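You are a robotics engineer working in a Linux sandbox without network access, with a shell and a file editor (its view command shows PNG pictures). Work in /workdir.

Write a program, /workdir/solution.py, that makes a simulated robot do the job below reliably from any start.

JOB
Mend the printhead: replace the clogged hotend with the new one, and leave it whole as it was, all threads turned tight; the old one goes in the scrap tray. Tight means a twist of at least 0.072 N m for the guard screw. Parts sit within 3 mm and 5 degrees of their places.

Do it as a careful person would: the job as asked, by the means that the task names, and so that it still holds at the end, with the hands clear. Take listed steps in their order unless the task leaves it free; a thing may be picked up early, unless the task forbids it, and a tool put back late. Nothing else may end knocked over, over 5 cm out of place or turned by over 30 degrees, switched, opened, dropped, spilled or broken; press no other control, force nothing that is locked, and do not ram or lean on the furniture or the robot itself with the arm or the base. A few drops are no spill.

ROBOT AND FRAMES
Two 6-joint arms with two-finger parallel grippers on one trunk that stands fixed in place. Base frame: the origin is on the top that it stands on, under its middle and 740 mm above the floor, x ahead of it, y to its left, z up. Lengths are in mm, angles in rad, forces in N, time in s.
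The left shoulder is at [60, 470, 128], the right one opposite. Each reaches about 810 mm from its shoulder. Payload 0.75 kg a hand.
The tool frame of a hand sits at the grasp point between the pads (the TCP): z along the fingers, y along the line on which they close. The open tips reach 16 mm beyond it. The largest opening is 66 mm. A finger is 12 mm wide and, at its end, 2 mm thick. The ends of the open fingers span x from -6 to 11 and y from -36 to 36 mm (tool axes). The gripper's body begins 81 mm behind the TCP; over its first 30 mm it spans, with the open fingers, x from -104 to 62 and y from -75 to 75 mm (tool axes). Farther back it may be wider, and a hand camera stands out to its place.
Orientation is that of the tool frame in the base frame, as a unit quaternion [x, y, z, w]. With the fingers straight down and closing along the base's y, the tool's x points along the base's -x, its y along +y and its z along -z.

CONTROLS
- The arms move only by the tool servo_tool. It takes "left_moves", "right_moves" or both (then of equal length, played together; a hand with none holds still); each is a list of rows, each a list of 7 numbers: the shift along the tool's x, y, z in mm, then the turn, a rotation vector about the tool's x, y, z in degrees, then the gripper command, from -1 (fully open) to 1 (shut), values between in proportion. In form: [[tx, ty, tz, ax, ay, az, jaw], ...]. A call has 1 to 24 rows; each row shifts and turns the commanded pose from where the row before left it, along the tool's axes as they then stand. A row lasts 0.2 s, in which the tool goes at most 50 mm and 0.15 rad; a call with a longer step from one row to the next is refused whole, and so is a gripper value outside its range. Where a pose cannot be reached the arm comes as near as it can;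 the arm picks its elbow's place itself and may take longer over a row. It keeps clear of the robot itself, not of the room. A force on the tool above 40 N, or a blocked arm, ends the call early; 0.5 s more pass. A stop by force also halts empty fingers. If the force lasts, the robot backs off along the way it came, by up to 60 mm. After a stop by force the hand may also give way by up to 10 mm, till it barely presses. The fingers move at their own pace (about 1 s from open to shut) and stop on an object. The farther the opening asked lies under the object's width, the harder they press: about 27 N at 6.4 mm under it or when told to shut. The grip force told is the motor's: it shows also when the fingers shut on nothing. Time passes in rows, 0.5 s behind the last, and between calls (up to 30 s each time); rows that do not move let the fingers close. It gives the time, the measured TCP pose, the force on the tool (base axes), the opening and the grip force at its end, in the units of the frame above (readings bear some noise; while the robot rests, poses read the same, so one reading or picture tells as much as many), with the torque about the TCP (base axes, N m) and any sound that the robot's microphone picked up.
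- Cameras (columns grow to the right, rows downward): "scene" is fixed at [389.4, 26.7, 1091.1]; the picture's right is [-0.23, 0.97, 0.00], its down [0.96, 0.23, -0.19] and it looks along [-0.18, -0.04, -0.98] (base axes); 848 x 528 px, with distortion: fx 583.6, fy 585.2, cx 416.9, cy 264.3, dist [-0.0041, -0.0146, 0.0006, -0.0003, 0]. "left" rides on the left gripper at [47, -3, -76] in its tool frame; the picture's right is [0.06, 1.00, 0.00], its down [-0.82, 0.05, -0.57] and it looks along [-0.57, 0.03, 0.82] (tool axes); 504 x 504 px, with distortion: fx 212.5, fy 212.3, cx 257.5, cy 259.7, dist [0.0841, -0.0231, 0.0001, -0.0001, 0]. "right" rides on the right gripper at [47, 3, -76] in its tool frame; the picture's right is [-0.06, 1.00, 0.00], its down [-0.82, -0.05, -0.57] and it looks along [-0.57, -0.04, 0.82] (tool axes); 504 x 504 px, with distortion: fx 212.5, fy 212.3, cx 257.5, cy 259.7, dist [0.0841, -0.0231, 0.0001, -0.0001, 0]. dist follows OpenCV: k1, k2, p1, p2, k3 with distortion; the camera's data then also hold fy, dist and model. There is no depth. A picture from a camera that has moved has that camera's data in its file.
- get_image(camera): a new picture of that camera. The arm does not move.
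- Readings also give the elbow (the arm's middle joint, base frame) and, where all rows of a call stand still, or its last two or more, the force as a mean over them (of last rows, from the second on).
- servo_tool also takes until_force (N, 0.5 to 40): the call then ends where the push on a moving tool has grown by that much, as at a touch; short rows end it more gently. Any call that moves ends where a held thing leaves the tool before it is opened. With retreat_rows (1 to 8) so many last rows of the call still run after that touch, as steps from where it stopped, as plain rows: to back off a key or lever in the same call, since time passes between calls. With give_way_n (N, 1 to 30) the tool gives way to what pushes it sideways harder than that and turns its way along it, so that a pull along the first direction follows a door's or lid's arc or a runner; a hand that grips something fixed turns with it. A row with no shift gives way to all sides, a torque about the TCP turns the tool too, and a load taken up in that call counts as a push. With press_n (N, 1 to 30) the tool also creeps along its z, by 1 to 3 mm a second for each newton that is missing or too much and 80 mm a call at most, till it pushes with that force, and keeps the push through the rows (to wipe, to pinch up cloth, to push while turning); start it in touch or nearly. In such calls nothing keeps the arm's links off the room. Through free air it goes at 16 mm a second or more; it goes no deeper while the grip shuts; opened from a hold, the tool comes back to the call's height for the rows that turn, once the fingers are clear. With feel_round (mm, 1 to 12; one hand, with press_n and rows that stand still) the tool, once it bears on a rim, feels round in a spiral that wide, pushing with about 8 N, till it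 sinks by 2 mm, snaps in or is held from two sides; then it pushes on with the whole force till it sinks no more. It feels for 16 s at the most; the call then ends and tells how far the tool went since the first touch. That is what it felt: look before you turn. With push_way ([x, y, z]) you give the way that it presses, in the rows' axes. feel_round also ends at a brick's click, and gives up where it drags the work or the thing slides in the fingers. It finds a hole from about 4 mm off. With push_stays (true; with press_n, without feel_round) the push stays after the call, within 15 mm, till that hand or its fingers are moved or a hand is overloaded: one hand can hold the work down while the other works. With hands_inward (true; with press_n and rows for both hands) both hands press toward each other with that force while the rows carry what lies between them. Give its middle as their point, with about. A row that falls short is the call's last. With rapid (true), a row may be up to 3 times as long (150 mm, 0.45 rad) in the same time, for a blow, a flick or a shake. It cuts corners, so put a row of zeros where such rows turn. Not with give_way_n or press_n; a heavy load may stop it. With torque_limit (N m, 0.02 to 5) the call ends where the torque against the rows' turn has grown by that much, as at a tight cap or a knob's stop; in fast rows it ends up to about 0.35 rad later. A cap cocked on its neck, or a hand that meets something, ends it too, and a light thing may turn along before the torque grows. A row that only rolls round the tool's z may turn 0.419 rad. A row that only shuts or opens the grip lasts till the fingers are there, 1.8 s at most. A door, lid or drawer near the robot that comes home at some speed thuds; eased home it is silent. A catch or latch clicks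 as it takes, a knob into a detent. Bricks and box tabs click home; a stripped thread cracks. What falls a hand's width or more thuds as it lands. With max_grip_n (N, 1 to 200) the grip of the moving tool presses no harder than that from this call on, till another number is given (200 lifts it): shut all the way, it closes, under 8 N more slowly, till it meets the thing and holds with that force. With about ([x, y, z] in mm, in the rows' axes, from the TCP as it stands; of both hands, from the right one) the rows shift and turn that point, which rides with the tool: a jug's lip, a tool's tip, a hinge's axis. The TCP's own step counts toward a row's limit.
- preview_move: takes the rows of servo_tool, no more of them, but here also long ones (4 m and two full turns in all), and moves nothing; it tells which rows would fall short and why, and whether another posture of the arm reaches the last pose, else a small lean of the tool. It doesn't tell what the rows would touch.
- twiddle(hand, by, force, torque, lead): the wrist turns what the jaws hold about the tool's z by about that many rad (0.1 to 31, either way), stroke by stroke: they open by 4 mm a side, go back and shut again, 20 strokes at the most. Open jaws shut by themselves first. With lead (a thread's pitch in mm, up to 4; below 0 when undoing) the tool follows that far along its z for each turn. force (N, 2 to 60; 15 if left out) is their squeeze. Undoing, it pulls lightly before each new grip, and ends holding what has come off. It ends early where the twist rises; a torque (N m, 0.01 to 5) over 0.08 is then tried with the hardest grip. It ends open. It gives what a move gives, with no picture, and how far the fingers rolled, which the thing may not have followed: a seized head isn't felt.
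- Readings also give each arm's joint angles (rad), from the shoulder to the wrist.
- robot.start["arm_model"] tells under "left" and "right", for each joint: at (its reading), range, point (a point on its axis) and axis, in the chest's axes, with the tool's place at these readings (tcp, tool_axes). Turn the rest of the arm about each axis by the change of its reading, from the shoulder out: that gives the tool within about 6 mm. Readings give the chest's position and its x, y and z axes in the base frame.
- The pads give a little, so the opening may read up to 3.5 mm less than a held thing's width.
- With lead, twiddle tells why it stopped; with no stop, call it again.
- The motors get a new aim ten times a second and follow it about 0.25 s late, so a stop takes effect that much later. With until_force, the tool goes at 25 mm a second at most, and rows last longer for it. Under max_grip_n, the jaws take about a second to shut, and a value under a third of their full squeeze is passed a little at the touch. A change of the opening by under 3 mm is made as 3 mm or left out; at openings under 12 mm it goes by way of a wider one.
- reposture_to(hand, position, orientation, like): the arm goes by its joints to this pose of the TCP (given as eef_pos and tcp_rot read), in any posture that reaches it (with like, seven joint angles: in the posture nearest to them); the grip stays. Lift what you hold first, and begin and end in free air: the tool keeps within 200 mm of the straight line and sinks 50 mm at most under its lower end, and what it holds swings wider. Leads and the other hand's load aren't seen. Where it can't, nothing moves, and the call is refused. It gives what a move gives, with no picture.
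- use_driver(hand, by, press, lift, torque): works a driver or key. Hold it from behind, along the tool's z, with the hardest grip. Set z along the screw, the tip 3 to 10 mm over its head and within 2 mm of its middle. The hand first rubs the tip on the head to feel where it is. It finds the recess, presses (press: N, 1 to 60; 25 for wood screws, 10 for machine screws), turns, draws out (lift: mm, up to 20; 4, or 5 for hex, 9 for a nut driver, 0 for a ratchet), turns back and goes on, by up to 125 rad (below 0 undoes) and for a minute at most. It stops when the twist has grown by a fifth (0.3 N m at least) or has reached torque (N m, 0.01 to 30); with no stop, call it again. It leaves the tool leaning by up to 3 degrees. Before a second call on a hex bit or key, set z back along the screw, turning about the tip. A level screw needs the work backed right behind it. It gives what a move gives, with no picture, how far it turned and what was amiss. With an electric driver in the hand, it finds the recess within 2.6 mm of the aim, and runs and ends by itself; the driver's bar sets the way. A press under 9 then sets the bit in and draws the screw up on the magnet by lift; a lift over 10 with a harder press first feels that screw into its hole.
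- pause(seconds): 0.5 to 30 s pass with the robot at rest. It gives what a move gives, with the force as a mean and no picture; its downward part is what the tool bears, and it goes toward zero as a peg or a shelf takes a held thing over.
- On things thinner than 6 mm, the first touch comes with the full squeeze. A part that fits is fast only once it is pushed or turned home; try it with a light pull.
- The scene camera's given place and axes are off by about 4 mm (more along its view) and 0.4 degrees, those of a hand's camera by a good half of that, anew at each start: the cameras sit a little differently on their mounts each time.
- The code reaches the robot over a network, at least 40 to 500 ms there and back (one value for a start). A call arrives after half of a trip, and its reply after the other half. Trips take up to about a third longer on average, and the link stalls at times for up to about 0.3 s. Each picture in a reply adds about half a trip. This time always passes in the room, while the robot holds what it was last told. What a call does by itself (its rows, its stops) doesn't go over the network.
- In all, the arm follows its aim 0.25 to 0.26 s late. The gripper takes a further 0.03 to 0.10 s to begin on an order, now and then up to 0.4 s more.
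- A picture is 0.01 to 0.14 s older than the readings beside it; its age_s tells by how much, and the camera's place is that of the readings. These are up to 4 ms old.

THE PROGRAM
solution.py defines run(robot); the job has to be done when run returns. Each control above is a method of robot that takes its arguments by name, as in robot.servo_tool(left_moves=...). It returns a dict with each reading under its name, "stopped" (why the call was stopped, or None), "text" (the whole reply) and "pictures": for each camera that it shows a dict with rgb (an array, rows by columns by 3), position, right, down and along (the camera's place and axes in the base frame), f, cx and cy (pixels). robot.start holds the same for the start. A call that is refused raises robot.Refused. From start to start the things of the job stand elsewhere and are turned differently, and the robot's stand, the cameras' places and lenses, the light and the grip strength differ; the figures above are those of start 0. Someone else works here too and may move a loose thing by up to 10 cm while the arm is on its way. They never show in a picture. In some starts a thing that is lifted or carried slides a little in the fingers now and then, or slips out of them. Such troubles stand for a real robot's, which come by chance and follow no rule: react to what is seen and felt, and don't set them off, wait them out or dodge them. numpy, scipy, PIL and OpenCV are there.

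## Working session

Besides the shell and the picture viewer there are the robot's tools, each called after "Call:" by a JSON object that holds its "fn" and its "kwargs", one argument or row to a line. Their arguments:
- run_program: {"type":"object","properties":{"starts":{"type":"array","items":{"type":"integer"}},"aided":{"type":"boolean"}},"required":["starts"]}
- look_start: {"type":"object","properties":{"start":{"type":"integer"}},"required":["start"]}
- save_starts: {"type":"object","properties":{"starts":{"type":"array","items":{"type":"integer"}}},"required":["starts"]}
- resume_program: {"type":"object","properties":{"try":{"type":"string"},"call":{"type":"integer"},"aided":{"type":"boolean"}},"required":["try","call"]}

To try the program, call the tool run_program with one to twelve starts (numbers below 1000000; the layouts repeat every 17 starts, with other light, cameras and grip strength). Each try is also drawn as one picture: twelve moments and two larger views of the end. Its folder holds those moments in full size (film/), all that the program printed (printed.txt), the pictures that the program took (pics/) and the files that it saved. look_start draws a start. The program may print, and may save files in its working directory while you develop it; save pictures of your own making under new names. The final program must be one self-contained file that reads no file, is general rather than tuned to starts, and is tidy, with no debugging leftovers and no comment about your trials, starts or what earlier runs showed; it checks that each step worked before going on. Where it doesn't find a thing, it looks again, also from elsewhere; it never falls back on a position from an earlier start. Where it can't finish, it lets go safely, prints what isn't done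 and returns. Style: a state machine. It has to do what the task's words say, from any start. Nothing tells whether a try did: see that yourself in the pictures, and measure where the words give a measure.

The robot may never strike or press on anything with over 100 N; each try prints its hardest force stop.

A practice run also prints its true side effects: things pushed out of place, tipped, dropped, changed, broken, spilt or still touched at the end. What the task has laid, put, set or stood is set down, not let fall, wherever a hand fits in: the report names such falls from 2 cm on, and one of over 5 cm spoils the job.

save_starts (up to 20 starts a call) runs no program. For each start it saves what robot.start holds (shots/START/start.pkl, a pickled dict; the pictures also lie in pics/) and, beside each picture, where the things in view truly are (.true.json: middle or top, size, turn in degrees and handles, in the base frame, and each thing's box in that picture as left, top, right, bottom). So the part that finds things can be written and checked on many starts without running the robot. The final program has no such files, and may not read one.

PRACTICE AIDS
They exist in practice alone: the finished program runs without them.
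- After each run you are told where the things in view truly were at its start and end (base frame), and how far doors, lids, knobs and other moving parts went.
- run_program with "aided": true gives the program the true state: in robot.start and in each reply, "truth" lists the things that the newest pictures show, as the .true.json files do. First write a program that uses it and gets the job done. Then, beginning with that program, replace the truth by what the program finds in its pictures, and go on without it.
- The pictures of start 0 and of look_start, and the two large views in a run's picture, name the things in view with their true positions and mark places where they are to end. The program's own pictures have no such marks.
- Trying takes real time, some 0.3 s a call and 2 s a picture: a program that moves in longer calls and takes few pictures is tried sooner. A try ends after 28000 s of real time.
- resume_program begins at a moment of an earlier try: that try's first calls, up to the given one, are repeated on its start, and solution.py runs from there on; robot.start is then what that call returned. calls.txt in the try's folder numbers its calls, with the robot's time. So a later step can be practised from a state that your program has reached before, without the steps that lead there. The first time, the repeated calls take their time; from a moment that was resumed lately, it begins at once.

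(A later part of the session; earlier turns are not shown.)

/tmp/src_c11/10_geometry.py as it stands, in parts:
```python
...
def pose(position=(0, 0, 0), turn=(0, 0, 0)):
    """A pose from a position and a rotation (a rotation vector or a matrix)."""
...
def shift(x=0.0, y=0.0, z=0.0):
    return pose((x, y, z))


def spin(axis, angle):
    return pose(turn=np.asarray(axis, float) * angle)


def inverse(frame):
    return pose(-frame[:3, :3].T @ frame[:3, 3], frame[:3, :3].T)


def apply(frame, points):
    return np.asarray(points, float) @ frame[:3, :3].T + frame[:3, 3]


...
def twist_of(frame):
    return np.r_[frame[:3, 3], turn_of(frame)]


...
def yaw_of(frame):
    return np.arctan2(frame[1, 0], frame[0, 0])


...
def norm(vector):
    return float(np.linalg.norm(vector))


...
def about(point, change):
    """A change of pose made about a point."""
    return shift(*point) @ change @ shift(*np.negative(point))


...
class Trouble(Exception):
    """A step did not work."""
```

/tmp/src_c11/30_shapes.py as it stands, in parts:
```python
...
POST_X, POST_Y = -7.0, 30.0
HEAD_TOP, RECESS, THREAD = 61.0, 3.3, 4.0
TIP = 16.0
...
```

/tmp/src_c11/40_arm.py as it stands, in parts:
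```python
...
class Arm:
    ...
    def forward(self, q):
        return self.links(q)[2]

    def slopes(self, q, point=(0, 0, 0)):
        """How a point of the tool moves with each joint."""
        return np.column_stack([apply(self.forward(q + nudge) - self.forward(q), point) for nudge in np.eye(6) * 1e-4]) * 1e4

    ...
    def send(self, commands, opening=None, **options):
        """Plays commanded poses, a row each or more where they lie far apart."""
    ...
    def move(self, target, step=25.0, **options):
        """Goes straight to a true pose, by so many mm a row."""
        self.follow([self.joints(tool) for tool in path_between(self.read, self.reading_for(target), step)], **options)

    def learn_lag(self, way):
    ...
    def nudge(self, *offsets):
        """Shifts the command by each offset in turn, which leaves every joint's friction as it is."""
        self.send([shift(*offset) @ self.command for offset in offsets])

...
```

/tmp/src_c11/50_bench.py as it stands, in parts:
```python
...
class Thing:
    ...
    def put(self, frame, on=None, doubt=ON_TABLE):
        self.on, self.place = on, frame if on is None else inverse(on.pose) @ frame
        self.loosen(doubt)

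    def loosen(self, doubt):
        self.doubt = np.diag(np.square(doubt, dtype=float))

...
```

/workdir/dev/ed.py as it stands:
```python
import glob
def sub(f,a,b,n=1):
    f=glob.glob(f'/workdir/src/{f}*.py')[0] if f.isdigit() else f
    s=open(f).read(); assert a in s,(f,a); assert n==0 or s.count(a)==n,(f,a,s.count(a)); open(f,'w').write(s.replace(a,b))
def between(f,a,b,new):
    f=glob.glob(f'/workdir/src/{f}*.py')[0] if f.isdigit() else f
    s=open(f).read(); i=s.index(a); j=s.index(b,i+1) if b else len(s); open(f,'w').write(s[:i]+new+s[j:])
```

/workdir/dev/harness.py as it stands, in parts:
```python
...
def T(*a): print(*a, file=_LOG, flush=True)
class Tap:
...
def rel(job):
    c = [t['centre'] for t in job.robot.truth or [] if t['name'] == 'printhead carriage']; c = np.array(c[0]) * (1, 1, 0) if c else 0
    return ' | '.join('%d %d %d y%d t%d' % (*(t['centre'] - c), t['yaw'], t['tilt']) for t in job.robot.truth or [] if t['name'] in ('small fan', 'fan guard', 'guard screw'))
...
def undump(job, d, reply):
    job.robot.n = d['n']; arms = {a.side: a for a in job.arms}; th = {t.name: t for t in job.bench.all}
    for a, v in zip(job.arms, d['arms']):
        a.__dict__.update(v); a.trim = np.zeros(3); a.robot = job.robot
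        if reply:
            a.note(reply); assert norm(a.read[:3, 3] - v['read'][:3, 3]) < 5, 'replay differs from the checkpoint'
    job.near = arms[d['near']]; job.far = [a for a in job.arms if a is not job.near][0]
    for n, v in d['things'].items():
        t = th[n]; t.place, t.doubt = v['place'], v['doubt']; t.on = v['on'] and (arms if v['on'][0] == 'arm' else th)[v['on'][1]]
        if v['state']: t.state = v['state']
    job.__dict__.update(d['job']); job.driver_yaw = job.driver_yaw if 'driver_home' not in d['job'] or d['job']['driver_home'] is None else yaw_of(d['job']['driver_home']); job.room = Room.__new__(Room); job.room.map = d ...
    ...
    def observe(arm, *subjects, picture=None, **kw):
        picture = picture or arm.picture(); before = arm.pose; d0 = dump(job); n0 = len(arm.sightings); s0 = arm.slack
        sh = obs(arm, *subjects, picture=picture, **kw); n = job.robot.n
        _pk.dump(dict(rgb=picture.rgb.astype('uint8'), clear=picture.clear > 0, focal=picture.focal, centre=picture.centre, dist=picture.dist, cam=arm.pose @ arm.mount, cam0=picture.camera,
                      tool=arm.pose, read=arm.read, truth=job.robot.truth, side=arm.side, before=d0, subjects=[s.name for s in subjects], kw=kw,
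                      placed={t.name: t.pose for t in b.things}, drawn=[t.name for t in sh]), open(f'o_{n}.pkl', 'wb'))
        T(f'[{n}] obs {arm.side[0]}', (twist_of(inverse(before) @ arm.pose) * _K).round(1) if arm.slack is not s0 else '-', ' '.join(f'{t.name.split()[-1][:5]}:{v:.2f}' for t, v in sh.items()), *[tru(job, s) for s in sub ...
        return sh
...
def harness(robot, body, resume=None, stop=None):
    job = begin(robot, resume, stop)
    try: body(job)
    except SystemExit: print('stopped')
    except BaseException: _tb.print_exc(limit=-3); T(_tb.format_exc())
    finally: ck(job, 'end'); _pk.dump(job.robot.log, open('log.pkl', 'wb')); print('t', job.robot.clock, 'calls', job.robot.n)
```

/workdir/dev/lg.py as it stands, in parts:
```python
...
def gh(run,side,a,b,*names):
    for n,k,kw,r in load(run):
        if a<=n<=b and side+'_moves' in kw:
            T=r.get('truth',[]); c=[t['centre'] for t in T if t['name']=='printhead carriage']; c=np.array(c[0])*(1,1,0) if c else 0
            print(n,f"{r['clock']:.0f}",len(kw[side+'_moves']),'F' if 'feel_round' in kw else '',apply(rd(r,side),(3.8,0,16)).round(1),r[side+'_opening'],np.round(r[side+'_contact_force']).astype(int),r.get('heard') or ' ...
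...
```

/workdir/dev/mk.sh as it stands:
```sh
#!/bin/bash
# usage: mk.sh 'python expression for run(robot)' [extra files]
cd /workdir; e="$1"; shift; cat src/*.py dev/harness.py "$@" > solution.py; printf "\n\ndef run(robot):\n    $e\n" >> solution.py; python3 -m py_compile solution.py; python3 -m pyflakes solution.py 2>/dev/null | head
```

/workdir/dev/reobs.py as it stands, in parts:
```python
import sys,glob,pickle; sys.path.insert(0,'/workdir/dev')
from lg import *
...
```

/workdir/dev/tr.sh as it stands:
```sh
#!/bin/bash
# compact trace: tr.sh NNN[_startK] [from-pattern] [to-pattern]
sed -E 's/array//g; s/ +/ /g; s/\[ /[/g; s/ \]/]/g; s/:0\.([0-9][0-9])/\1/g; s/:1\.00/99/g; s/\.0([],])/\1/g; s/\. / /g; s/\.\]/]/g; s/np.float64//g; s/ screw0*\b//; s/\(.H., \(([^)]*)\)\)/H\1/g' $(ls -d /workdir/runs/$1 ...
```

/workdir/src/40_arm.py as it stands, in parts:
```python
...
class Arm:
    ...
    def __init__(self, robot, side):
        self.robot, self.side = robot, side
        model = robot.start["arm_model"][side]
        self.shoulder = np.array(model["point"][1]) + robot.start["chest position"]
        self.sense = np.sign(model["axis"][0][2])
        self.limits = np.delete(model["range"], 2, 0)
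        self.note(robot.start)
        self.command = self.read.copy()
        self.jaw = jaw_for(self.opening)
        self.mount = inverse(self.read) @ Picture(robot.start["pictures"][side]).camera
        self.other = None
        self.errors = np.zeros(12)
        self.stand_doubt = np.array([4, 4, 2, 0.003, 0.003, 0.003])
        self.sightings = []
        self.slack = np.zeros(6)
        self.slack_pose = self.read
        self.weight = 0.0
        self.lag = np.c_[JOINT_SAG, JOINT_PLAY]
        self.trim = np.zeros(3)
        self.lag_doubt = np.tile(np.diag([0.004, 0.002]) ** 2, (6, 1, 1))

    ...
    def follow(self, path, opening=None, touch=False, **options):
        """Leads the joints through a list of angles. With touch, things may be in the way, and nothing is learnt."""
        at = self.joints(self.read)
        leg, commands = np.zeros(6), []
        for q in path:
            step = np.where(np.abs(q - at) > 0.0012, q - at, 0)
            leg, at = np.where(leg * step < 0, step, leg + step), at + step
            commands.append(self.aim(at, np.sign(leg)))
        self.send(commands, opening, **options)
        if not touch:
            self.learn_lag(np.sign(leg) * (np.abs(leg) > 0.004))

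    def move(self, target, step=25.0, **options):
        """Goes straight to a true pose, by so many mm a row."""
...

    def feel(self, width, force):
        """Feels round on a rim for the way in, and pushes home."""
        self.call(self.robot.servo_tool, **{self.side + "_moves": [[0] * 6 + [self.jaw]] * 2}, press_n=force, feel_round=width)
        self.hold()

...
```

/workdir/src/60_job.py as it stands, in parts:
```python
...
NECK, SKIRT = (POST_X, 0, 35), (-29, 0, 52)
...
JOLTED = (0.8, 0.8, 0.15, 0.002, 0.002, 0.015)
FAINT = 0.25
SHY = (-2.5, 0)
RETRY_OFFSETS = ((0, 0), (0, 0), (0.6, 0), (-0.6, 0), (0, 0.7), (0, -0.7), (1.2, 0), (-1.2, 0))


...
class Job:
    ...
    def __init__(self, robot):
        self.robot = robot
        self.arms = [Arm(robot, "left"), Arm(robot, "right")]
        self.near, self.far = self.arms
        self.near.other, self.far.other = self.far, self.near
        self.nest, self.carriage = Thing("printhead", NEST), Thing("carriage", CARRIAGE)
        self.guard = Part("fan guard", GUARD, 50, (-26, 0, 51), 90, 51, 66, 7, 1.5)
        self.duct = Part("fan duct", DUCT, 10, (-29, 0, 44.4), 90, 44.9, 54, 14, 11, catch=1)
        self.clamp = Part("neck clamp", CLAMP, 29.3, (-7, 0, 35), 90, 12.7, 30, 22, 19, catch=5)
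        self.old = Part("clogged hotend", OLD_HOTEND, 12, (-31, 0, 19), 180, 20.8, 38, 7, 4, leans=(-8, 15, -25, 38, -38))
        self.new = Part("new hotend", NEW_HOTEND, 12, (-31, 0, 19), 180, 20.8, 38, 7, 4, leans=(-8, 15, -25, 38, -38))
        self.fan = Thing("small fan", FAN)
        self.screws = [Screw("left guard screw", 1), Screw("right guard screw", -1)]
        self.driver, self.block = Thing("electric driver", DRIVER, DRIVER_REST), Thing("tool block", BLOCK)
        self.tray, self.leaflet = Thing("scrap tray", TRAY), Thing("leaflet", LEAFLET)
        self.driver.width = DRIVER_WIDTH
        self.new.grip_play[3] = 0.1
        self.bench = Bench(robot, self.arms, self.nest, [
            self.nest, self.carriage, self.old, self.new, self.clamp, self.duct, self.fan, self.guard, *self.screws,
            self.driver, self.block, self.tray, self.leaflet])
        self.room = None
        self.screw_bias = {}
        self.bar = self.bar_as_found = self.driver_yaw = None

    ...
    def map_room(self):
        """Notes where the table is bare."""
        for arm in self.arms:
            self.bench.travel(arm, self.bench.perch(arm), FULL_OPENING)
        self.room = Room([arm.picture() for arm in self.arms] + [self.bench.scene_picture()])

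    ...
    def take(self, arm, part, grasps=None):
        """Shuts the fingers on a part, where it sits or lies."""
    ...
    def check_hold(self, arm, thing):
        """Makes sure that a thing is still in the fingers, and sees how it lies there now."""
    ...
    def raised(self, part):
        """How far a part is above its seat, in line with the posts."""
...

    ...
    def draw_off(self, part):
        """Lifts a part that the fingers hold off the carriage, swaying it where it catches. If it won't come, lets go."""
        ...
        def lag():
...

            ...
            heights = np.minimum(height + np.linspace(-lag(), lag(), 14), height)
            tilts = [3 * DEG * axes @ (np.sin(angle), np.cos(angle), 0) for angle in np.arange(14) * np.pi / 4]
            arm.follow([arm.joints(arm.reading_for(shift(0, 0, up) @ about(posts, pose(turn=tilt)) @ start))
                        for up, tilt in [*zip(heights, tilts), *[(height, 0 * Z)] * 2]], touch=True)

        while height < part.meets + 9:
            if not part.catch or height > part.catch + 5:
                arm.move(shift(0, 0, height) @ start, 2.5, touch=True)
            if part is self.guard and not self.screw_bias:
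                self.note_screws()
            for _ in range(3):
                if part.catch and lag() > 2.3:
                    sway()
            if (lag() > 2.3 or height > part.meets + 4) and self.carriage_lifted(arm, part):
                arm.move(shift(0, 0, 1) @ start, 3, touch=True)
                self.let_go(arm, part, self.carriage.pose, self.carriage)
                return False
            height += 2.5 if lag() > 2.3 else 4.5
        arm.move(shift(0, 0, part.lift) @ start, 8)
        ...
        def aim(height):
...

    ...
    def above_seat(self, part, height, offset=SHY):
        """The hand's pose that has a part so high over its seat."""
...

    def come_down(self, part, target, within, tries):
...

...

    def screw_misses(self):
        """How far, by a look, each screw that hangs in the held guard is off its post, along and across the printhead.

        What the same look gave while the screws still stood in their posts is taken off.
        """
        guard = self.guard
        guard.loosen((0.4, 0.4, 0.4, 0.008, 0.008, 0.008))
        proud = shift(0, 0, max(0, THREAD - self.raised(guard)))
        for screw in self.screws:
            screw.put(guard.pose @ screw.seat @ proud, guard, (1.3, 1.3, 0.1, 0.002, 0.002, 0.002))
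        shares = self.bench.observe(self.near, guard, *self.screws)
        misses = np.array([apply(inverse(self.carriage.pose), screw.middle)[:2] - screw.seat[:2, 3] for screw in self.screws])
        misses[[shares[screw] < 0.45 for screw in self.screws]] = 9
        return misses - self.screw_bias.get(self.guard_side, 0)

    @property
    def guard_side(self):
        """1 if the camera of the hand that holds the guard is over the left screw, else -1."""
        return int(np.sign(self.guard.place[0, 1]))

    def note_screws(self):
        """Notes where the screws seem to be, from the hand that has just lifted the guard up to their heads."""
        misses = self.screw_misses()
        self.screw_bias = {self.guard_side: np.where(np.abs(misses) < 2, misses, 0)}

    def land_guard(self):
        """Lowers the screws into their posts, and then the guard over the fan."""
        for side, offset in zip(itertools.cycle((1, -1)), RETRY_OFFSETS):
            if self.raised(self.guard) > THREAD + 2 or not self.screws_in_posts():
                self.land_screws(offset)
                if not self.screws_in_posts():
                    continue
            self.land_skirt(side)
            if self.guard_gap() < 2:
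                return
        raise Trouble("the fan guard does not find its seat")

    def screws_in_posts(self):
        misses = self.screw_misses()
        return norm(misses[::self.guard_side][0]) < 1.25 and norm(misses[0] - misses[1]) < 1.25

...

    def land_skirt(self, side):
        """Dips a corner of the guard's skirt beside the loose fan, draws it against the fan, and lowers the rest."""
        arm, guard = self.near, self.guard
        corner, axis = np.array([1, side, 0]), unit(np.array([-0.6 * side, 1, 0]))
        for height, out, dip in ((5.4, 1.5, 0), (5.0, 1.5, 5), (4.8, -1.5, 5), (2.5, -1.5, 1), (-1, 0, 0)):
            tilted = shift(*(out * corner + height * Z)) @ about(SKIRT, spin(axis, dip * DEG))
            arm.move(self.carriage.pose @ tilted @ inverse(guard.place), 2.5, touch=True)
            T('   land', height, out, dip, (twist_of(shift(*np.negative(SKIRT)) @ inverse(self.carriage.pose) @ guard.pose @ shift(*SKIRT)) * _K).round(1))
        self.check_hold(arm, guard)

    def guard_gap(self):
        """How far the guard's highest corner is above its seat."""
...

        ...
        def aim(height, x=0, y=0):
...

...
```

```bash
cd /workdir && cat > /tmp/e1.py <<'EOF'
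import sys; sys.path.insert(0,'/workdir/dev')
from ed import *
sub('40','''    def feel(self, width, force):''','''    def stir(self, radii):
        """Leads the fingertips round circles, eight radii to a turn, by base and wrist alone, which keeps their height."""
        q, joints = self.joints(self.read), [0, 4]
        levers = np.linalg.norm(self.slopes(q, (0, 0, TIP))[:, joints], axis=0)
        angles = np.arange(len(radii)) * np.pi / 4
        swings = (np.outer(radii, 1 / levers) + np.outer(np.sign(radii), self.lag[joints, 1])) * np.c_[np.cos(angles), np.sin(angles)]
        commands = np.tile(self.joints(self.command), (len(radii), 1))
        commands[:, joints] = q[joints] + self.lag[joints, 0] + swings
        self.send([self.forward(command) for command in commands])

    def feel(self, width, force):''')
EOF
python3 /tmp/e1.py; cat > dev/e45.py <<'EOF'
def body(j, n=36):
    arm, g = j.near, j.guard
    j.map_room(); j.take(arm, g); j.draw_off(g); rng = np.random.default_rng(1)
    def sc(): return ' | '.join(rel(j).split(' | ')[1:])
    arm.move(j.above_seat(g, g.lift, (-26, 0)), 10); j.carriage.loosen(JOLTED); j.check_hold(arm, g); arm.move(j.above_seat(g, g.meets + 9), 10)
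    for k in range(n):
        off = rng.normal(size=2) * 0.9; h = (6.1, 5.4)[k % 2]; r = (2.0, 2.0, 3.0, 3.0)[k % 4]
        if k % 3 == 0: j.check_hold(arm, g)
        j.come_down(g, j.above_seat(g, g.meets + 1.7, off), 0.6, 2)
        for _ in range(5):
            if j.raised(g) > h + 0.4: arm.nudge(max(-1.6, h - j.raised(g)) * Z)
        a = sc(); h0 = j.raised(g)
        arm.stir(np.r_[np.full(14, r), np.linspace(r, 0, 6), 0])
        T('TR', k, off.round(1), 'r', r, 'h %.1f %.1f' % (h0, j.raised(g)), a, ' => ', sc())
        arm.move(shift(0, 0, 4) @ arm.pose, 1.3); arm.move(shift(0, 0, 4) @ arm.pose, 4)
        s = [t for t in j.robot.truth if t['name'] == 'guard screw']
        if len(s) == 2 and abs(norm(np.subtract(s[0]['centre'], s[1]['centre'])) - 60) > 4: T('EJECT', sc()); return
EOF
dev/mk.sh "harness(robot, body, resume=('067_start11',176))" dev/e45.py
```

```text
(no output)
```

Call:
{"fn": "resume_program", "kwargs": {
  "try": "067_start11",
  "call": 176,
  "aided": true
}}

```text
start 11: the program ran to its end; ended at 728 s after 306 calls; force stops 0; side effects: ph guard is still touched; picture: runs/077_start11/film.png
truly, at the start (base frame, mm): new hotend middle [158.0, -55.0, 11.0], turned 68.0 degrees; neck clamp middle [131.0, 70.0, 35.0], turned -90.0 degrees; fan duct middle [112.0, 70.0, 29.0], turned -90.0 degrees; small fan middle [109.0, 70.0, 49.0], turned -90.0 degrees; fan guard middle [112.0, 70.0, 53.0], turned -90.0 degrees; guard screw middle [131.0, 100.0, 54.0], turned -90.0 degrees; guard screw middle [131.0, 40.0, 54.0], turned -90.0 degrees; clogged hotend middle [106.0, 70.0, 23.0], turned -90.0 degrees; scrap tray top [81.0, -241.0, 4.0], turned -46.0 degrees; leaflet middle [439.0, 102.0, 133.0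], turned -83.0 degrees; cross screwdriver middle [248.0, -239.0, 101.0], turned -101.0 degrees; electric cross screwdriver middle [233.0, -321.0, 159.0], turned -101.0 degrees; tool block middle [240.0, -280.0, 35.0], turned -101.0 degrees; printhead carriage middle [138.0, 70.0, 30.0], turned -90.0 degrees; scrap tray middle [81.0, -241.0, 13.0], turned -46.0 degrees; screw block middle [-2.0, 240.0, 7.0], turned -90.0 degrees
truly, at the end (base frame, mm): new hotend middle [158.0, -55.0, 11.0], turned 68.0 degrees; neck clamp middle [131.0, 70.0, 35.0], turned -90.0 degrees; fan duct middle [111.0, 70.0, 29.0], turned -90.0 degrees; small fan middle [108.0, 70.0, 49.0], turned -90.0 degrees; fan guard middle [108.0, 69.0, 65.0], turned -90.0 degrees; guard screw middle [128.0, 99.0, 66.0], turned -91.0 degrees; guard screw middle [128.0, 40.0, 66.0], turned 180.0 degrees; clogged hotend middle [106.0, 70.0, 23.0], turned -88.0 degrees; scrap tray top [81.0, -241.0, 4.0], turned -46.0 degrees; printhead carriage middle [138.0, 70.0, 30.0], turned -90.0 degrees; electric cross screwdriver middle [233.0, -324.0, 159.0], turned -116.0 degrees; screw block middle [-2.0, 240.0, 7.0], turned -90.0 degrees; cross screwdriver middle [248.0, -239.0, 101.0], turned -101.0 degrees; way bar (green end pushed in: it drives in; red: o middle [237.0, -325.0, 108.0], slid to -5.0 (shut -5.0, open 5.0); electric cross screwdriver shaft middle [232.0, -322.0, 55.0], turned to 11316.1 degrees (shut 0.0, open 360.0); scrap tray middle [81.0, -241.0, 13.0], turned -46.0 degrees
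truly, parts that move: way bar (green end pushed in: it drives in; red: o slides from -5 (shut) to 5 (open) mm: -5 at the start, -5 to -5 on the way, -5 at the end; electric cross screwdriver shaft turns from 0 (shut) to 360 (open) degrees: 11316.1 at the start, 11316.1 to 11316.1 on the way, 11316.1 at the end
t 728.3 calls 482
```

```bash
cd /workdir && dev/tr.sh 077_start11 | grep -E '^TR|EJECT|##|!!' | sed -E 's/ y-?[0-9]+ t/ t/g' | cut -c1-170 | head -100
```

```text
TR 0 [0.3 0.7] r 2.0 h 4.9 3.8 -25 0 58 t1 | -7 30 59 t1 | -7 -30 58 t0 => -25 1 58 t1 | -7 30 58 t0 | -7 -30 58 t0
TR 1 [0.3 -1.2] r 2.0 h 5.5 3.7 -25 -2 59 t1 | -6 27 61 t0 | -6 -33 61 t0 => -25 1 58 t1 | -7 30 60 t24 | -7 -30 58 t0
TR 2 [0.8 0.4] r 3.0 h 5.4 2.5 -25 -1 59 t0 | -6 30 60 t10 | -7 -30 59 t0 => -26 2 56 t1 | -7 30 58 t0 | -7 -30 58 t0
TR 3 [-0.5 0.5] r 3.0 h 4.9 3.6 -26 0 59 t1 | -7 29 61 t2 | -7 -30 60 t6 => -26 2 57 t0 | -7 30 58 t0 | -7 -30 58 t0
TR 4 [0.3 0.3] r 2.0 h 4.9 3.3 -25 1 59 t2 | -7 30 58 t0 | -6 -30 60 t9 => -25 0 57 t1 | -7 30 58 t0 | -7 -30 58 t0
TR 5 [0 0.5] r 2.0 h 4.7 3.5 -26 0 58 t1 | -7 30 58 t0 | -7 -30 59 t1 => -26 -1 57 t1 | -7 30 58 t0 | -7 -30 58 t0
TR 6 [-0.7 -0.1] r 3.0 h 5.9 3.7 -26 0 59 t0 | -7 31 60 t0 | -7 -30 60 t0 => -27 1 57 t0 | -7 30 58 t0 | -7 -30 58 t0
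TR 7 [-0.4 0.5] r 3.0 h 5.6 2.3 -26 -1 59 t4 | -6 29 61 t4 | -6 -30 60 t33 => -27 1 55 t3 | -7 30 58 t0 | -6 -27 59 t48
TR 8 [0 -0.3] r 2.0 h 6.0 3.6 -25 0 59 t3 | -6 30 61 t3 | -4 -28 63 t48 => -27 2 57 t2 | -7 30 58 t0 | -6 -27 61 t48
TR 9 [-0.7 -0.2] r 2.0 h 5.6 4.1 -24 0 58 t0 | -4 29 61 t2 | -3 -28 64 t50 => -25 0 57 t0 | -7 30 58 t0 | -4 -28 62 t50
TR 10 [0 -0.2] r 3.0 h 6.2 4.4 -24 0 59 t0 | -6 31 59 t0 | -3 -28 64 t49 => -25 -1 57 t0 | -7 30 58 t0 | -4 -29 63 t50
TR 11 [1.2 0.9] r 3.0 h 5.4 4.4 -24 1 58 t0 | -6 30 61 t9 | -3 -27 63 t50 => -25 0 57 t0 | -7 30 58 t0 | -4 -27 62 t50
TR 12 [-2.4 -1.7] r 2.0 h 6.1 2.6 -27 -2 60 t0 | -9 27 61 t0 | -6 -30 65 t50 => -27 -1 56 t0 | -7 30 58 t0 | -6 -28 62 t49
TR 13 [-0.2 -0.4] r 2.0 h 5.6 3.4 -26 -1 59 t1 | -8 30 60 t7 | -7 -30 59 t1 => -25 -1 57 t0 | -7 30 58 t0 | -7 -30 58 t0
TR 14 [0.2 0.2] r 3.0 h 6.1 3.7 -25 -1 60 t0 | -6 28 61 t2 | -7 -30 60 t0 => -25 -1 57 t0 | -7 30 58 t0 | -7 -30 58 t0
TR 15 [1.9 -1] r 3.0 h 5.8 3.4 -24 -1 60 t0 | -4 28 61 t0 | -4 -32 61 t0 => -25 -1 57 t0 | -7 30 58 t0 | -7 -30 58 t0
TR 16 [-0.3 1.8] r 2.0 h 6.1 4.0 -25 3 60 t0 | -7 33 61 t0 | -7 -27 61 t0 => -25 2 58 t0 | -6 31 60 t20 | -7 -29 59 t0
TR 17 [0.6 0.6] r 2.0 h 5.7 3.6 -26 2 59 t0 | -7 31 60 t0 | -7 -29 61 t5 => -27 2 57 t1 | -7 30 58 t0 | -7 -30 58 t0
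TR 18 [-0.5 -1.5] r 3.0 h 6.3 3.6 -26 -1 60 t0 | -7 29 61 t5 | -6 -32 61 t0 => -27 -1 57 t0 | -7 30 58 t0 | -7 -30 58 t0
TR 19 [0.2 0.1] r 3.0 h 5.5 3.3 -26 -1 59 t0 | -7 30 60 t0 | -7 -30 60 t0 => -27 0 57 t1 | -7 30 58 t0 | -7 -30 58 t0
TR 20 [-1.1 -0.6] r 2.0 h 6.2 2.6 -26 -2 60 t1 | -7 28 61 t1 | -6 -32 61 t3 => -27 1 56 t1 | -7 30 58 t0 | -7 -30 58 t0
TR 21 [-0.1 -0.9] r 2.0 h 5.2 2.8 -26 0 58 t1 | -7 30 58 t0 | -7 -30 59 t1 => -27 0 56 t1 | -7 30 58 t0 | -7 -30 58 t0
TR 22 [-0.1 0.1] r 3.0 h 5.1 2.7 -27 1 58 t1 | -7 30 58 t0 | -7 -30 59 t1 => -27 1 56 t1 | -7 30 58 t0 | -7 -30 58 t0
TR 23 [0 -0.5] r 3.0 h 4.3 2.0 -26 1 58 t1 | -7 30 58 t0 | -7 -30 58 t0 => -27 1 55 t1 | -7 30 58 t0 | -7 -30 58 t0
TR 24 [0.5 0.8] r 2.0 h 6.2 3.6 -26 1 59 t0 | -7 30 60 t0 | -6 -30 60 t7 => -27 1 56 t1 | -7 30 58 t0 | -7 -30 58 t0
TR 25 [0.3 -0.7] r 2.0 h 4.1 3.5 -27 -1 57 t1 | -7 30 58 t0 | -7 -30 58 t0 => -27 -1 57 t2 | -7 30 58 t0 | -7 -30 58 t0
TR 26 [0.7 -0.5] r 3.0 h 5.4 3.7 -26 -1 59 t2 | -8 30 60 t2 | -7 -30 58 t0 => -27 1 57 t2 | -7 30 58 t0 | -7 -30 58 t0
TR 27 [0.8 -1] r 3.0 h 5.2 2.5 -27 -1 59 t2 | -7 29 60 t5 | -7 -30 58 t0 => -27 0 56 t2 | -7 30 58 t0 | -7 -30 58 t0
TR 28 [0.8 -0] r 2.0 h 5.5 3.1 -25 1 59 t2 | -6 31 61 t3 | -7 -30 58 t0 => -27 1 56 t2 | -7 30 58 t0 | -7 -30 58 t0
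TR 29 [-1.1 -0.3] r 2.0 h 5.1 2.9 -27 0 58 t1 | -7 30 59 t1 | -7 -30 58 t0 => -27 1 56 t1 | -7 30 58 t0 | -7 -30 58 t0
TR 30 [0 0.2] r 3.0 h 5.9 3.8 -28 1 60 t0 | -8 30 61 t4 | -8 -29 61 t7 => -32 1 57 t1 | -14 32 58 t1 | -14 -29 57 t1
TR 31 [-0.9 -1] r 3.0 h 4.5 3.6 -28 0 58 t0 | -10 31 61 t0 | -7 -30 59 t4 => -28 -1 57 t1 | -8 28 60 t27 | -7 -30 58 t0
TR 32 [0.2 -0.4] r 2.0 h 4.9 3.2 -26 -1 58 t3 | -8 29 61 t2 | -7 -30 58 t0 => -28 -1 57 t2 | -9 29 61 t3 | -8 -30 59 t6
TR 33 [0.2 0.7] r 2.0 h 5.5 4.2 -27 1 59 t1 | -7 30 59 t1 | -7 -30 59 t1 => -27 0 57 t2 | -7 30 58 t0 | -7 -30 58 t0
TR 34 [-1.5 0.2] r 3.0 h 5.8 4.3 -29 0 59 t1 | -9 29 61 t1 | -10 -31 61 t0 => -33 0 57 t1 | -14 28 58 t1 | -15 -32 58 t1
TR 35 [1.1 -0.3] r 3.0 h 4.6 4.4 -26 1 58 t1 | -7 30 58 t0 | -7 -30 58 t0 => -27 -1 58 t1 | -7 30 58 t0 | -7 -30 58 t0
[482] ## t 728.3 calls 482
```

```bash
cd /workdir && cat > /tmp/e1.py <<'EOF'
import sys; sys.path.insert(0,'/workdir/dev')
from ed import *
sub('40','''        commands = np.tile(self.joints(self.command), (len(radii), 1))
        commands[:, joints] = q[joints] + self.lag[joints, 0] + swings
        self.send([self.forward(command) for command in commands])
''','''        self.send([self.aim(q + swing @ np.eye(6)[joints]) for swing in swings])
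''')
EOF
python3 /tmp/e1.py; cat > dev/e45.py <<'EOF'
def body(j, n=26):
    arm, g = j.near, j.guard
    j.map_room(); j.take(arm, g); j.draw_off(g); rng = np.random.default_rng(2)
    def sc(): return ' | '.join(rel(j).split(' | ')[1:])
    arm.move(j.above_seat(g, g.lift, (-26, 0)), 10); j.carriage.loosen(JOLTED); j.check_hold(arm, g); arm.move(j.above_seat(g, g.meets + 9), 10)
    j.screw_bias = {}
    for k in range(n):
        off = rng.normal(size=2) * 0.8; h = (6.1, 5.5)[k % 2]; r = (1.4, 1.4, 2.1, 2.1)[k % 4]
        j.come_down(g, j.above_seat(g, g.meets + 1.7, off), 0.6, 2)
        for _ in range(5):
            if j.raised(g) > h + 0.4: arm.nudge(max(-1.3, h - j.raised(g)) * Z)
        a = sc(); h0 = j.raised(g)
        arm.stir(np.r_[0, np.full(14, r), np.linspace(r, 0, 6)])
        h1 = j.raised(g); m = j.screw_misses()
        T('TR', k, off.round(1), 'r', r, 'h %.1f %.1f' % (h0, h1), a, ' => ', sc(), m.round(1).tolist())
        arm.move(shift(0, 0, 4) @ arm.pose, 1.3); arm.move(shift(0, 0, 4) @ arm.pose, 4)
        s = [t for t in j.robot.truth if t['name'] == 'guard screw']
        if len(s) == 2 and abs(norm(np.subtract(s[0]['centre'], s[1]['centre'])) - 60) > 5: T('EJECT', sc()); return
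EOF
dev/mk.sh "harness(robot, body, resume=('067_start4',189))" dev/e45.py
```

```text
(no output)
```

Call:
{"fn": "resume_program", "kwargs": {
  "try": "067_start4",
  "call": 189,
  "aided": true
}}

```text
start 4: the program ran to its end; ended at 483 s after 150 calls; force stops 0; side effects: ph guard is still touched; picture: runs/078_start4/film.png
truly, at the start (base frame, mm): new hotend middle [107.0, 31.0, 11.0], turned 20.0 degrees; neck clamp middle [81.0, 170.0, 35.0], turned -90.0 degrees; fan duct middle [62.0, 170.0, 29.0], turned -90.0 degrees; small fan middle [59.0, 170.0, 49.0], turned -90.0 degrees; fan guard middle [62.0, 170.0, 53.0], turned -90.0 degrees; guard screw middle [81.0, 200.0, 54.0], turned -90.0 degrees; guard screw middle [81.0, 140.0, 54.0], turned -90.0 degrees; clogged hotend middle [56.0, 170.0, 23.0], turned -90.0 degrees; scrap tray top [34.0, -134.0, 4.0], turned -15.0 degrees; leaflet middle [298.0, 226.0, 133.0], turned -85.0 degrees; printhead carriage middle [88.0, 170.0, 30.0], turned -90.0 degrees; electric cross screwdriver middle [195.0, -162.0, 159.0], turned -92.0 degrees; way bar (green end pushed in: it drives in; red: o middle [200.0, -162.0, 108.0], slid to -5.0 (shut -5.0, open 5.0); screw block middle [-52.0, 340.0, 7.0], turned -90.0 degrees; electric cross screwdriver shaft middle [195.0, -162.0, 55.0], turned to -0.0 degrees (shut 0.0, open 360.0); tool block middle [196.0, -120.0, 35.0], turned -92.0 degrees
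truly, at the end (base frame, mm): new hotend middle [107.0, 31.0, 11.0], turned 20.0 degrees; neck clamp middle [80.0, 170.0, 35.0], turned -90.0 degrees; fan duct middle [62.0, 171.0, 29.0], turned -91.0 degrees; small fan middle [59.0, 171.0, 49.0], turned -91.0 degrees; fan guard middle [61.0, 171.0, 66.0], turned -92.0 degrees; guard screw middle [79.0, 205.0, 69.0], turned 100.0 degrees; guard screw middle [80.0, 140.0, 63.0], turned 3.0 degrees; clogged hotend middle [56.0, 170.0, 23.0], turned -90.0 degrees; scrap tray top [34.0, -134.0, 4.0], turned -15.0 degrees; printhead carriage middle [88.0, 170.0, 30.0], turned -90.0 degrees; electric cross screwdriver middle [194.0, -161.0, 159.0], turned -104.0 degrees; screw block middle [-52.0, 340.0, 7.0], turned -90.0 degrees; leaflet middle [298.0, 226.0, 133.0], turned -85.0 degrees; way bar (green end pushed in: it drives in; red: o middle [199.0, -162.0, 109.0], slid to -5.0 (shut -5.0, open 5.0); cross screwdriver middle [197.0, -79.0, 101.0], turned -92.0 degrees; electric cross screwdriver shaft middle [194.0, -162.0, 55.0], turned to 9577.3 degrees (shut 0.0, open 360.0)
truly, parts that move: way bar (green end pushed in: it drives in; red: o slides from -5 (shut) to 5 (open) mm: -5 at the start, -5 to -5 on the way, -5 at the end; electric cross screwdriver shaft turns from 0 (shut) to 360 (open) degrees: -0 at the start, -0 to 9577.3 on the way, 9577.3 at the end
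t 482.9 calls 339
```

```bash
cd /workdir && dev/tr.sh 078_start4 | grep -E '^TR|EJECT|##|!!' | sed -E 's/ y-?[0-9]+ t/ t/g' | cut -c1-190 | head -100
```

```text
TR 0 [0.2 -0.4] r 1.4 h 6.4 8.0 -25 -1 60 t1 | -6 28 61 t6 | -6 -32 61 t1 => -25 -3 62 t1 | -7 27 62 t1 | -7 -34 62 t1 [[0.4, -2.7], [0.5, -3.8]]
TR 1 [-0.3 -2] r 1.4 h 5.6 5.2 -25 -3 60 t1 | -7 28 61 t7 | -6 -33 61 t0 => -24 -1 59 t1 | -6 30 60 t1 | -7 -31 58 t1 [[0.6, 0.2], [0.7, -1.3]]
TR 2 [1.4 0.9] r 2.1 h 6.2 5.8 -23 1 60 t0 | -4 32 61 t0 | -4 -28 61 t1 => -24 3 60 t1 | -3 32 61 t2 | -5 -28 61 t13 [[3.1, 2.9], [1.9, 3.2]]
TR 3 [-0.3 0.6] r 2.1 h 4.4 4.4 -25 1 58 t0 | -7 30 58 t0 | -7 -30 58 t0 => -26 1 58 t0 | -7 30 58 t0 | -7 -30 58 t0 [[0, 0.5], [0.4, -0.6]]
TR 4 [0.2 -0.4] r 1.4 h 6.2 5.6 -25 1 60 t1 | -7 30 60 t1 | -5 -30 61 t1 => -27 2 60 t2 | -7 30 60 t1 | -8 -29 61 t2 [[-0.6, 0.9], [-0.8, 0.1]]
TR 5 [0.8 -0.2] r 1.4 h 5.4 5.3 -26 0 59 t2 | -7 30 58 t0 | -8 -31 61 t3 => -27 1 59 t2 | -7 30 58 t0 | -8 -30 60 t2 [[-0.5, 1], [-0.1, 0.4]]
TR 6 [-0.3 -0.6] r 2.1 h 6.2 6.3 -25 -4 59 t4 | -4 26 58 t15 | -5 -35 61 t3 => -25 -3 59 t3 | -5 25 57 t4 | -5 -35 61 t3 [[2, -3.2], [2.1, -3.6]]
TR 7 [0.4 -0.1] r 2.1 h 5.1 4.9 -25 -1 57 t1 | -7 30 58 t0 | -7 -30 58 t0 => -26 -1 57 t1 | -7 30 58 t0 | -7 -30 58 t0 [[0.3, 0.7], [0.3, 0.8]]
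TR 8 [0.4 -0.5] r 1.4 h 6.3 5.9 -25 -2 60 t2 | -8 32 61 t1 | -7 -32 61 t6 => -26 -1 59 t2 | -8 33 61 t1 | -7 -30 58 t0 [[9, 9], [0.2, 0.8]]
TR 9 [0.1 -0.7] r 1.4 h 5.9 5.3 -26 0 59 t6 | -9 34 62 t4 | -7 -30 58 t0 => -27 0 58 t6 | -9 34 62 t4 | -7 -30 58 t0 [[-1.2, 3.4], [0.4, 0.2]]
TR 10 [0.7 0.2] r 2.1 h 6.0 5.2 -26 0 59 t5 | -8 33 62 t4 | -7 -30 58 t0 => -27 1 58 t5 | -9 35 61 t4 | -7 -30 58 t0 [[-0.3, 4.3], [0.5, 0.3]]
TR 11 [0.3 0.3] r 2.1 h 5.3 4.9 -26 0 58 t5 | -7 34 61 t4 | -7 -30 58 t0 => -26 1 57 t5 | -8 34 61 t4 | -7 -30 58 t0 [[0.3, 3], [0.4, -0.2]]
EJECT -27 1 66 t5 | -9 35 69 t4 | -8 -30 63 t5
[339] ## t 482.9 calls 339
```

```bash
cd /workdir && sed -i 's/c=np.array(c\[0\])\*(1,1,0) if c else 0$/c=np.array(c[0])*(1,1,0) if c else np.zeros(3)/' dev/lg.py && dev/tr.sh 078_start4 | grep -B2 -E '^TR (5|8) ' | cut -c1-20; PYTHONPATH=$PYTHONPATH:/workdir/dev python3 -c "
from lg import *
gh('078_start4','left',272,312,'guard')
" | cut -c1-150
```

```text
[277] obs l [0.5 0.5
 -> screw_misses [[-
TR 5 [0.8 -0.2] r 1.
--
[310] obs l [0.3 0.2
 -> screw_misses [[9
TR 8 [0.4 -0.5] r 1.
272 388 4  [ 52.6 156.8  57.8] 50.9 [-1 -2  3]   -26 1 62 y-91 t2| -7 30 62 y139 t2| -8 -31 64 y-18 t2| 
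273 389 1  [ 52.2 156.6  56.4] 50.9 [-2 -1  4]   -26 1 61 y-91 t2| -7 30 60 y141 t2| -8 -31 62 y-18 t2| 
274 390 1  [ 52.8 156.5  54.5] 50.9 [0 0 4]   -26 0 59 y-91 t2| -7 30 58 y149 t0| -8 -31 61 y-18 t3| 
275 394 21  [ 51.7 156.8  54.3] 50.9 [0 1 1]   -27 1 59 y-92 t2| -7 30 58 y149 t0| -8 -30 60 y-19 t2| 
278 397 4  [ 51.6 155.9  59.1] 50.9 [ 0 -1 -5]   -27 0 63 y-92 t3| -7 29 62 y149 t3| -8 -31 65 y-17 t3| 
279 398 2  [ 51.8 156.5  62.6] 50.9 [ 0  1 -6]   -27 0 67 y-92 t3| -7 30 66 y149 t3| -8 -31 69 y-17 t3| 
280 400 4  [ 51.1 156.6  54. ] 50.9 [-1 -2  3]   -27 0 58 y-91 t3| -7 30 58 y141 t0| -8 -31 61 y-17 t5| 
281 401 4  [ 53.5 154.   59.1] 50.9 [-2 -1  7]   -25 -3 63 y-91 t14| -6 27 58 y114 t37| -6 -33 71 y5 t14| 
282 402 1  [ 53.3 153.4  58.1] 50.9 [-1 -1  8]   -25 -3 62 y-91 t12| -5 26 57 y135 t25| -6 -33 69 y5 t12| 
283 403 1  [ 53.5 153.3  57.2] 50.9 [ 0 -1  8]   -25 -3 61 y-91 t10| -5 26 57 y135 t24| -5 -34 67 y5 t10| 
284 404 1  [ 53.5 152.9  56.4] 50.9 [ 0 -2  8]   -25 -3 60 y-90 t8| -5 26 57 y136 t21| -5 -34 65 y5 t8| 
285 404 1  [ 53.7 152.7  54.8] 50.9 [ 0 -1  9]   -25 -3 59 y-90 t5| -4 26 58 y137 t16| -5 -34 62 y5 t5| 
286 405 1  [ 54.  152.6  54.4] 50.9 [-1 -1  9]   -25 -4 59 y-90 t4| -4 26 58 y137 t15| -5 -35 61 y5 t3| 
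287 410 21  [ 53.8 152.8  54.6] 50.9 [-1 -1  0]   -25 -3 59 y-91 t3| -5 25 57 y139 t4| -5 -35 61 y6 t3| 
290 413 4  [ 53.7 153.3  58.5] 50.9 [ 0  0 -6]   -25 -3 63 y-91 t3| -5 26 62 y139 t3| -5 -34 65 y6 t3| 
291 414 2  [ 53.6 153.2  62. ] 50.9 [ 0  0 -6]   -25 -3 66 y-91 t3| -5 26 65 y139 t3| -6 -34 68 y6 t3| 
292 415 4  [ 52.4 156.6  54.9] 50.9 [-1 -1  4]   -26 0 59 y-90 t3| -7 30 58 y140 t0| -6 -31 61 y6 t3| 
293 417 4  [ 53.3 155.9  56.7] 50.9 [-2  0  6]   -25 -1 61 y-90 t10| -7 30 58 y102 t0| -6 -31 66 y6 t10| 
294 418 1  [ 53.3 155.9  56.5] 50.9 [-2 -2  7]   -25 -1 60 y-90 t9| -7 30 58 y102 t0| -6 -31 66 y6 t9| 
295 418 1  [ 53.4 155.4  55.8] 50.9 [-1  0 10]   -25 -1 60 y-90 t8| -7 30 58 y102 t0| -5 -32 64 y6 t8| 
296 419 1  [ 53.1 155.2  54.6] 50.9 [-1  0  9]   -25 -1 59 y-90 t5| -7 30 58 y102 t0| -5 -32 62 y6 t5| 
297 420 1  [ 53.1 155.1  54. ] 50.9 [-2  1 12]   -25 -1 58 y-90 t3| -7 30 58 y102 t0| -6 -32 61 y6 t7| 
298 421 1  [ 53.4 155.   52.9] 50.9 [-1  1 13]   -25 -1 57 y-90 t1| -7 30 58 y102 t0| -7 -30 58 y5 t0| 
299 426 21  [ 53.1 155.1  52.8] 50.9 [ 1 -2 -1]   -26 -1 57 y-90 t1| -7 30 58 y102 t0| -7 -30 58 y5 t0| 
302 429 4  [ 53.1 154.3  56.9] 50.9 [ 0  0 -6]   -26 -2 61 y-90 t1| -7 29 61 y102 t1| -7 -31 62 y5 t1| 
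303 430 2  [ 52.9 154.5  60.7] 50.9 [ 1  0 -6]   -26 -1 65 y-90 t1| -7 29 65 y102 t1| -7 -31 66 y5 t1| 
304 431 4  [ 52.9 156.6  55.5] 50.9 [-2  0  6]   -25 0 60 y-90 t1| -7 31 61 y102 t2| -7 -28 61 y5 t1| 
305 432 4  [ 53.1 154.1  55.8] 50.9 [-2  2  5]   -25 -2 61 y-90 t0| -8 31 61 y101 t4| -7 -32 61 y4 t0| 
306 433 1  [ 53.2 154.1  55.1] 50.9 [-1 -3  7]   -25 -2 60 y-90 t1| -8 32 61 y101 t1| -7 -32 61 y4 t6| 
307 434 1  [ 53.  153.8  54.4] 50.9 [-1 -1  7]   -25 -2 60 y-90 t2| -8 32 61 y101 t1| -7 -32 61 y4 t6| 
308 439 21  [ 52.8 154.6  54. ] 50.9 [ 0 -2  1]   -26 -1 59 y-91 t2| -8 33 61 y101 t1| -7 -30 58 y2 t0| 
311 442 4  [ 52.8 154.9  57.9] 50.9 [ 1 -1 -6]   -26 -1 63 y-91 t2| -8 33 64 y101 t1| -7 -30 62 y1 t2| 
312 443 2  [ 52.7 154.8  61.3] 50.9 [ 0  0 -5]   -26 -1 66 y-91 t2| -8 33 68 y101 t1| -7 -31 65 y1 t2| 
```

```bash
cd /workdir && cat > /tmp/e1.py <<'EOF'
import sys; sys.path.insert(0,'/workdir/dev')
from ed import *
between('40','    def stir(self, radii):','    def feel(self','''    def dip(self, depth, rows=1):
        """Lowers the hand by its shoulder alone, with the other joints slack, so that none of them slips and shifts it aside."""
        turn = -depth / self.slopes(self.joints(self.read))[2, 1] * np.eye(6)[1]
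        start = self.joints(self.command) + (np.sign(turn) - self.way) * self.lag[:, 1]
        self.send([self.forward(q) for q in np.linspace(start, start + turn, rows + 1)[1:]])
        self.way = np.sign(turn)

    def dip_drift(self, depth):
        """How the fingertips move in a dip."""
        slope = self.slopes(self.joints(self.read), (0, 0, TIP))[:, 1]
        return -depth * slope / slope[2]

''')
sub('40','''        self.send(commands, opening, **options)
        if not touch:
            self.learn_lag(np.sign(leg) * (np.abs(leg) > 0.004))
''','''        self.send(commands, opening, **options)
        self.way = np.sign(leg)
        if not touch:
            self.learn_lag(self.way * (np.abs(leg) > 0.004))
''')
sub('40','''        self.trim = np.zeros(3)
        self.lag_doubt''','''        self.way, self.trim = np.zeros(6), np.zeros(3)
        self.lag_doubt''')
between('60','    def screw_misses(self):','    def land_skirt(self','''    def screw_misses(self):
        """How far, by a look, the screws in the held guard are off their posts: first the one under the camera."""
        guard, side = self.guard, int(np.sign(self.guard.place[0, 1]))
        guard.loosen((0.4, 0.4, 0.4, 0.008, 0.008, 0.008))
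        proud = shift(0, 0, max(0, THREAD - self.raised(guard)))
        screws = self.screws[::side]
        for screw in screws:
            screw.put(guard.pose @ screw.seat @ proud, guard, (1.3, 1.3, 0.1, 0.002, 0.002, 0.002))
        shares = self.bench.observe(self.near, guard, *screws)
        misses = np.array([apply(inverse(self.carriage.pose), screw.middle)[:2] - screw.seat[:2, 3] for screw in screws])
        misses[[shares[screw] < 0.45 for screw in screws]] = 9
        return misses - np.multiply(HEAD_GLEAM, (1, side))

    def screws_in_posts(self, leeway=1.25):
        first, second = self.screw_misses()
        return norm(first) < leeway and norm(second - first) < leeway

    def land_guard(self):
        """Lowers the screws into their posts, and then the guard over the fan.

        A screw that has missed is drawn straight up again before it has room to topple.
        """
        arm, guard = self.near, self.guard
        for side, offset in zip(itertools.cycle((1, -1)), RETRY_OFFSETS):
            if self.raised(guard) > guard.meets:
                self.aim_screws(offset)
            for height, leeway in ((guard.meets - 1.2, 1.6), (THREAD + 0.6, 1.25)):
                for _ in range(5):
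                    if self.raised(guard) > height + 0.4:
                        arm.dip(min(1.2, self.raised(guard) - height))
                if not self.screws_in_posts(leeway):
                    arm.dip(self.raised(guard) - guard.meets - 4, 6)
                    break
            else:
                self.land_skirt(side)
                if self.guard_gap() < 2:
                    return
        raise Trouble("the fan guard does not find its seat")

    def aim_screws(self, offset):
        """The screws hang loosely in the guard, so it is they that are brought over the posts."""
        arm, guard, carriage = self.near, self.guard, self.carriage
        arm.move(shift(0, 0, max(0, guard.meets + 9 - self.raised(guard))) @ arm.pose, 3)
        arm.move(self.above_seat(guard, guard.lift, (-26, 0)), 10)
        carriage.loosen(JOLTED)
        self.check_hold(arm, guard)
        arm.move(self.above_seat(guard, guard.meets + 10), 10)
        self.come_down(guard, self.above_seat(guard, guard.meets + 5, (0, 0)), 1.0, 3)
        wanted, aims = np.array(offset) - (arm.dip_drift(2.3) @ carriage.pose[:3, :3])[:2], []
        for attempt in range(7):
            misses = self.screw_misses() - wanted
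            if np.abs(misses).max() > 6:
                raise Trouble("a screw does not hang in the guard")
            askew = np.sign(guard.place[0, 1]) * (misses[0, 0] - misses[1, 0])
            if attempt and norm(misses.mean(0)) + max(0, abs(askew) / 2 - 0.3) < 0.3 + 0.06 * attempt:
                break
            now = inverse(carriage.pose) @ guard.pose
            aims.append([*apply(now, (POST_X, 0, HEAD_TOP))[:2] - (POST_X, 0) - misses.mean(0), yaw_of(now) + 0.7 * askew / (2 * POST_Y)])
            x, y, yaw = np.mean(aims, 0)
            aim = carriage.pose @ shift(x, y, guard.meets + 2.3) @ about(NECK, spin(Z, yaw))
            self.come_down(guard, aim @ inverse(guard.place), 0.45, 4)

''')
sub('60','''            if part is self.guard and not self.screw_bias:
                self.note_screws()
''','')
sub('60','''            self.screw_bias = {}
''','')
sub('60','''        self.screw_bias = {}
''','')
sub('60',"SHY = (-2.5, 0)\n","SHY = (-2.5, 0)\nHEAD_GLEAM = ((0.35, 0.5), (0.4, 0.15))\n")
sub('60',"            T('   land', height, out, dip, (twist_of(shift(*np.negative(SKIRT)) @ inverse(self.carriage.pose) @ guard.pose @ shift(*SKIRT)) * _K).round(1))\n","")
sub('dev/harness.py',"a.trim = np.zeros(3); a.robot","a.trim = np.zeros(3); a.way = np.zeros(6); a.robot")
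EOF
python3 /tmp/e1.py; dev/mk.sh "harness(robot, lambda j: j.run())"
```

```text
(no output)
```

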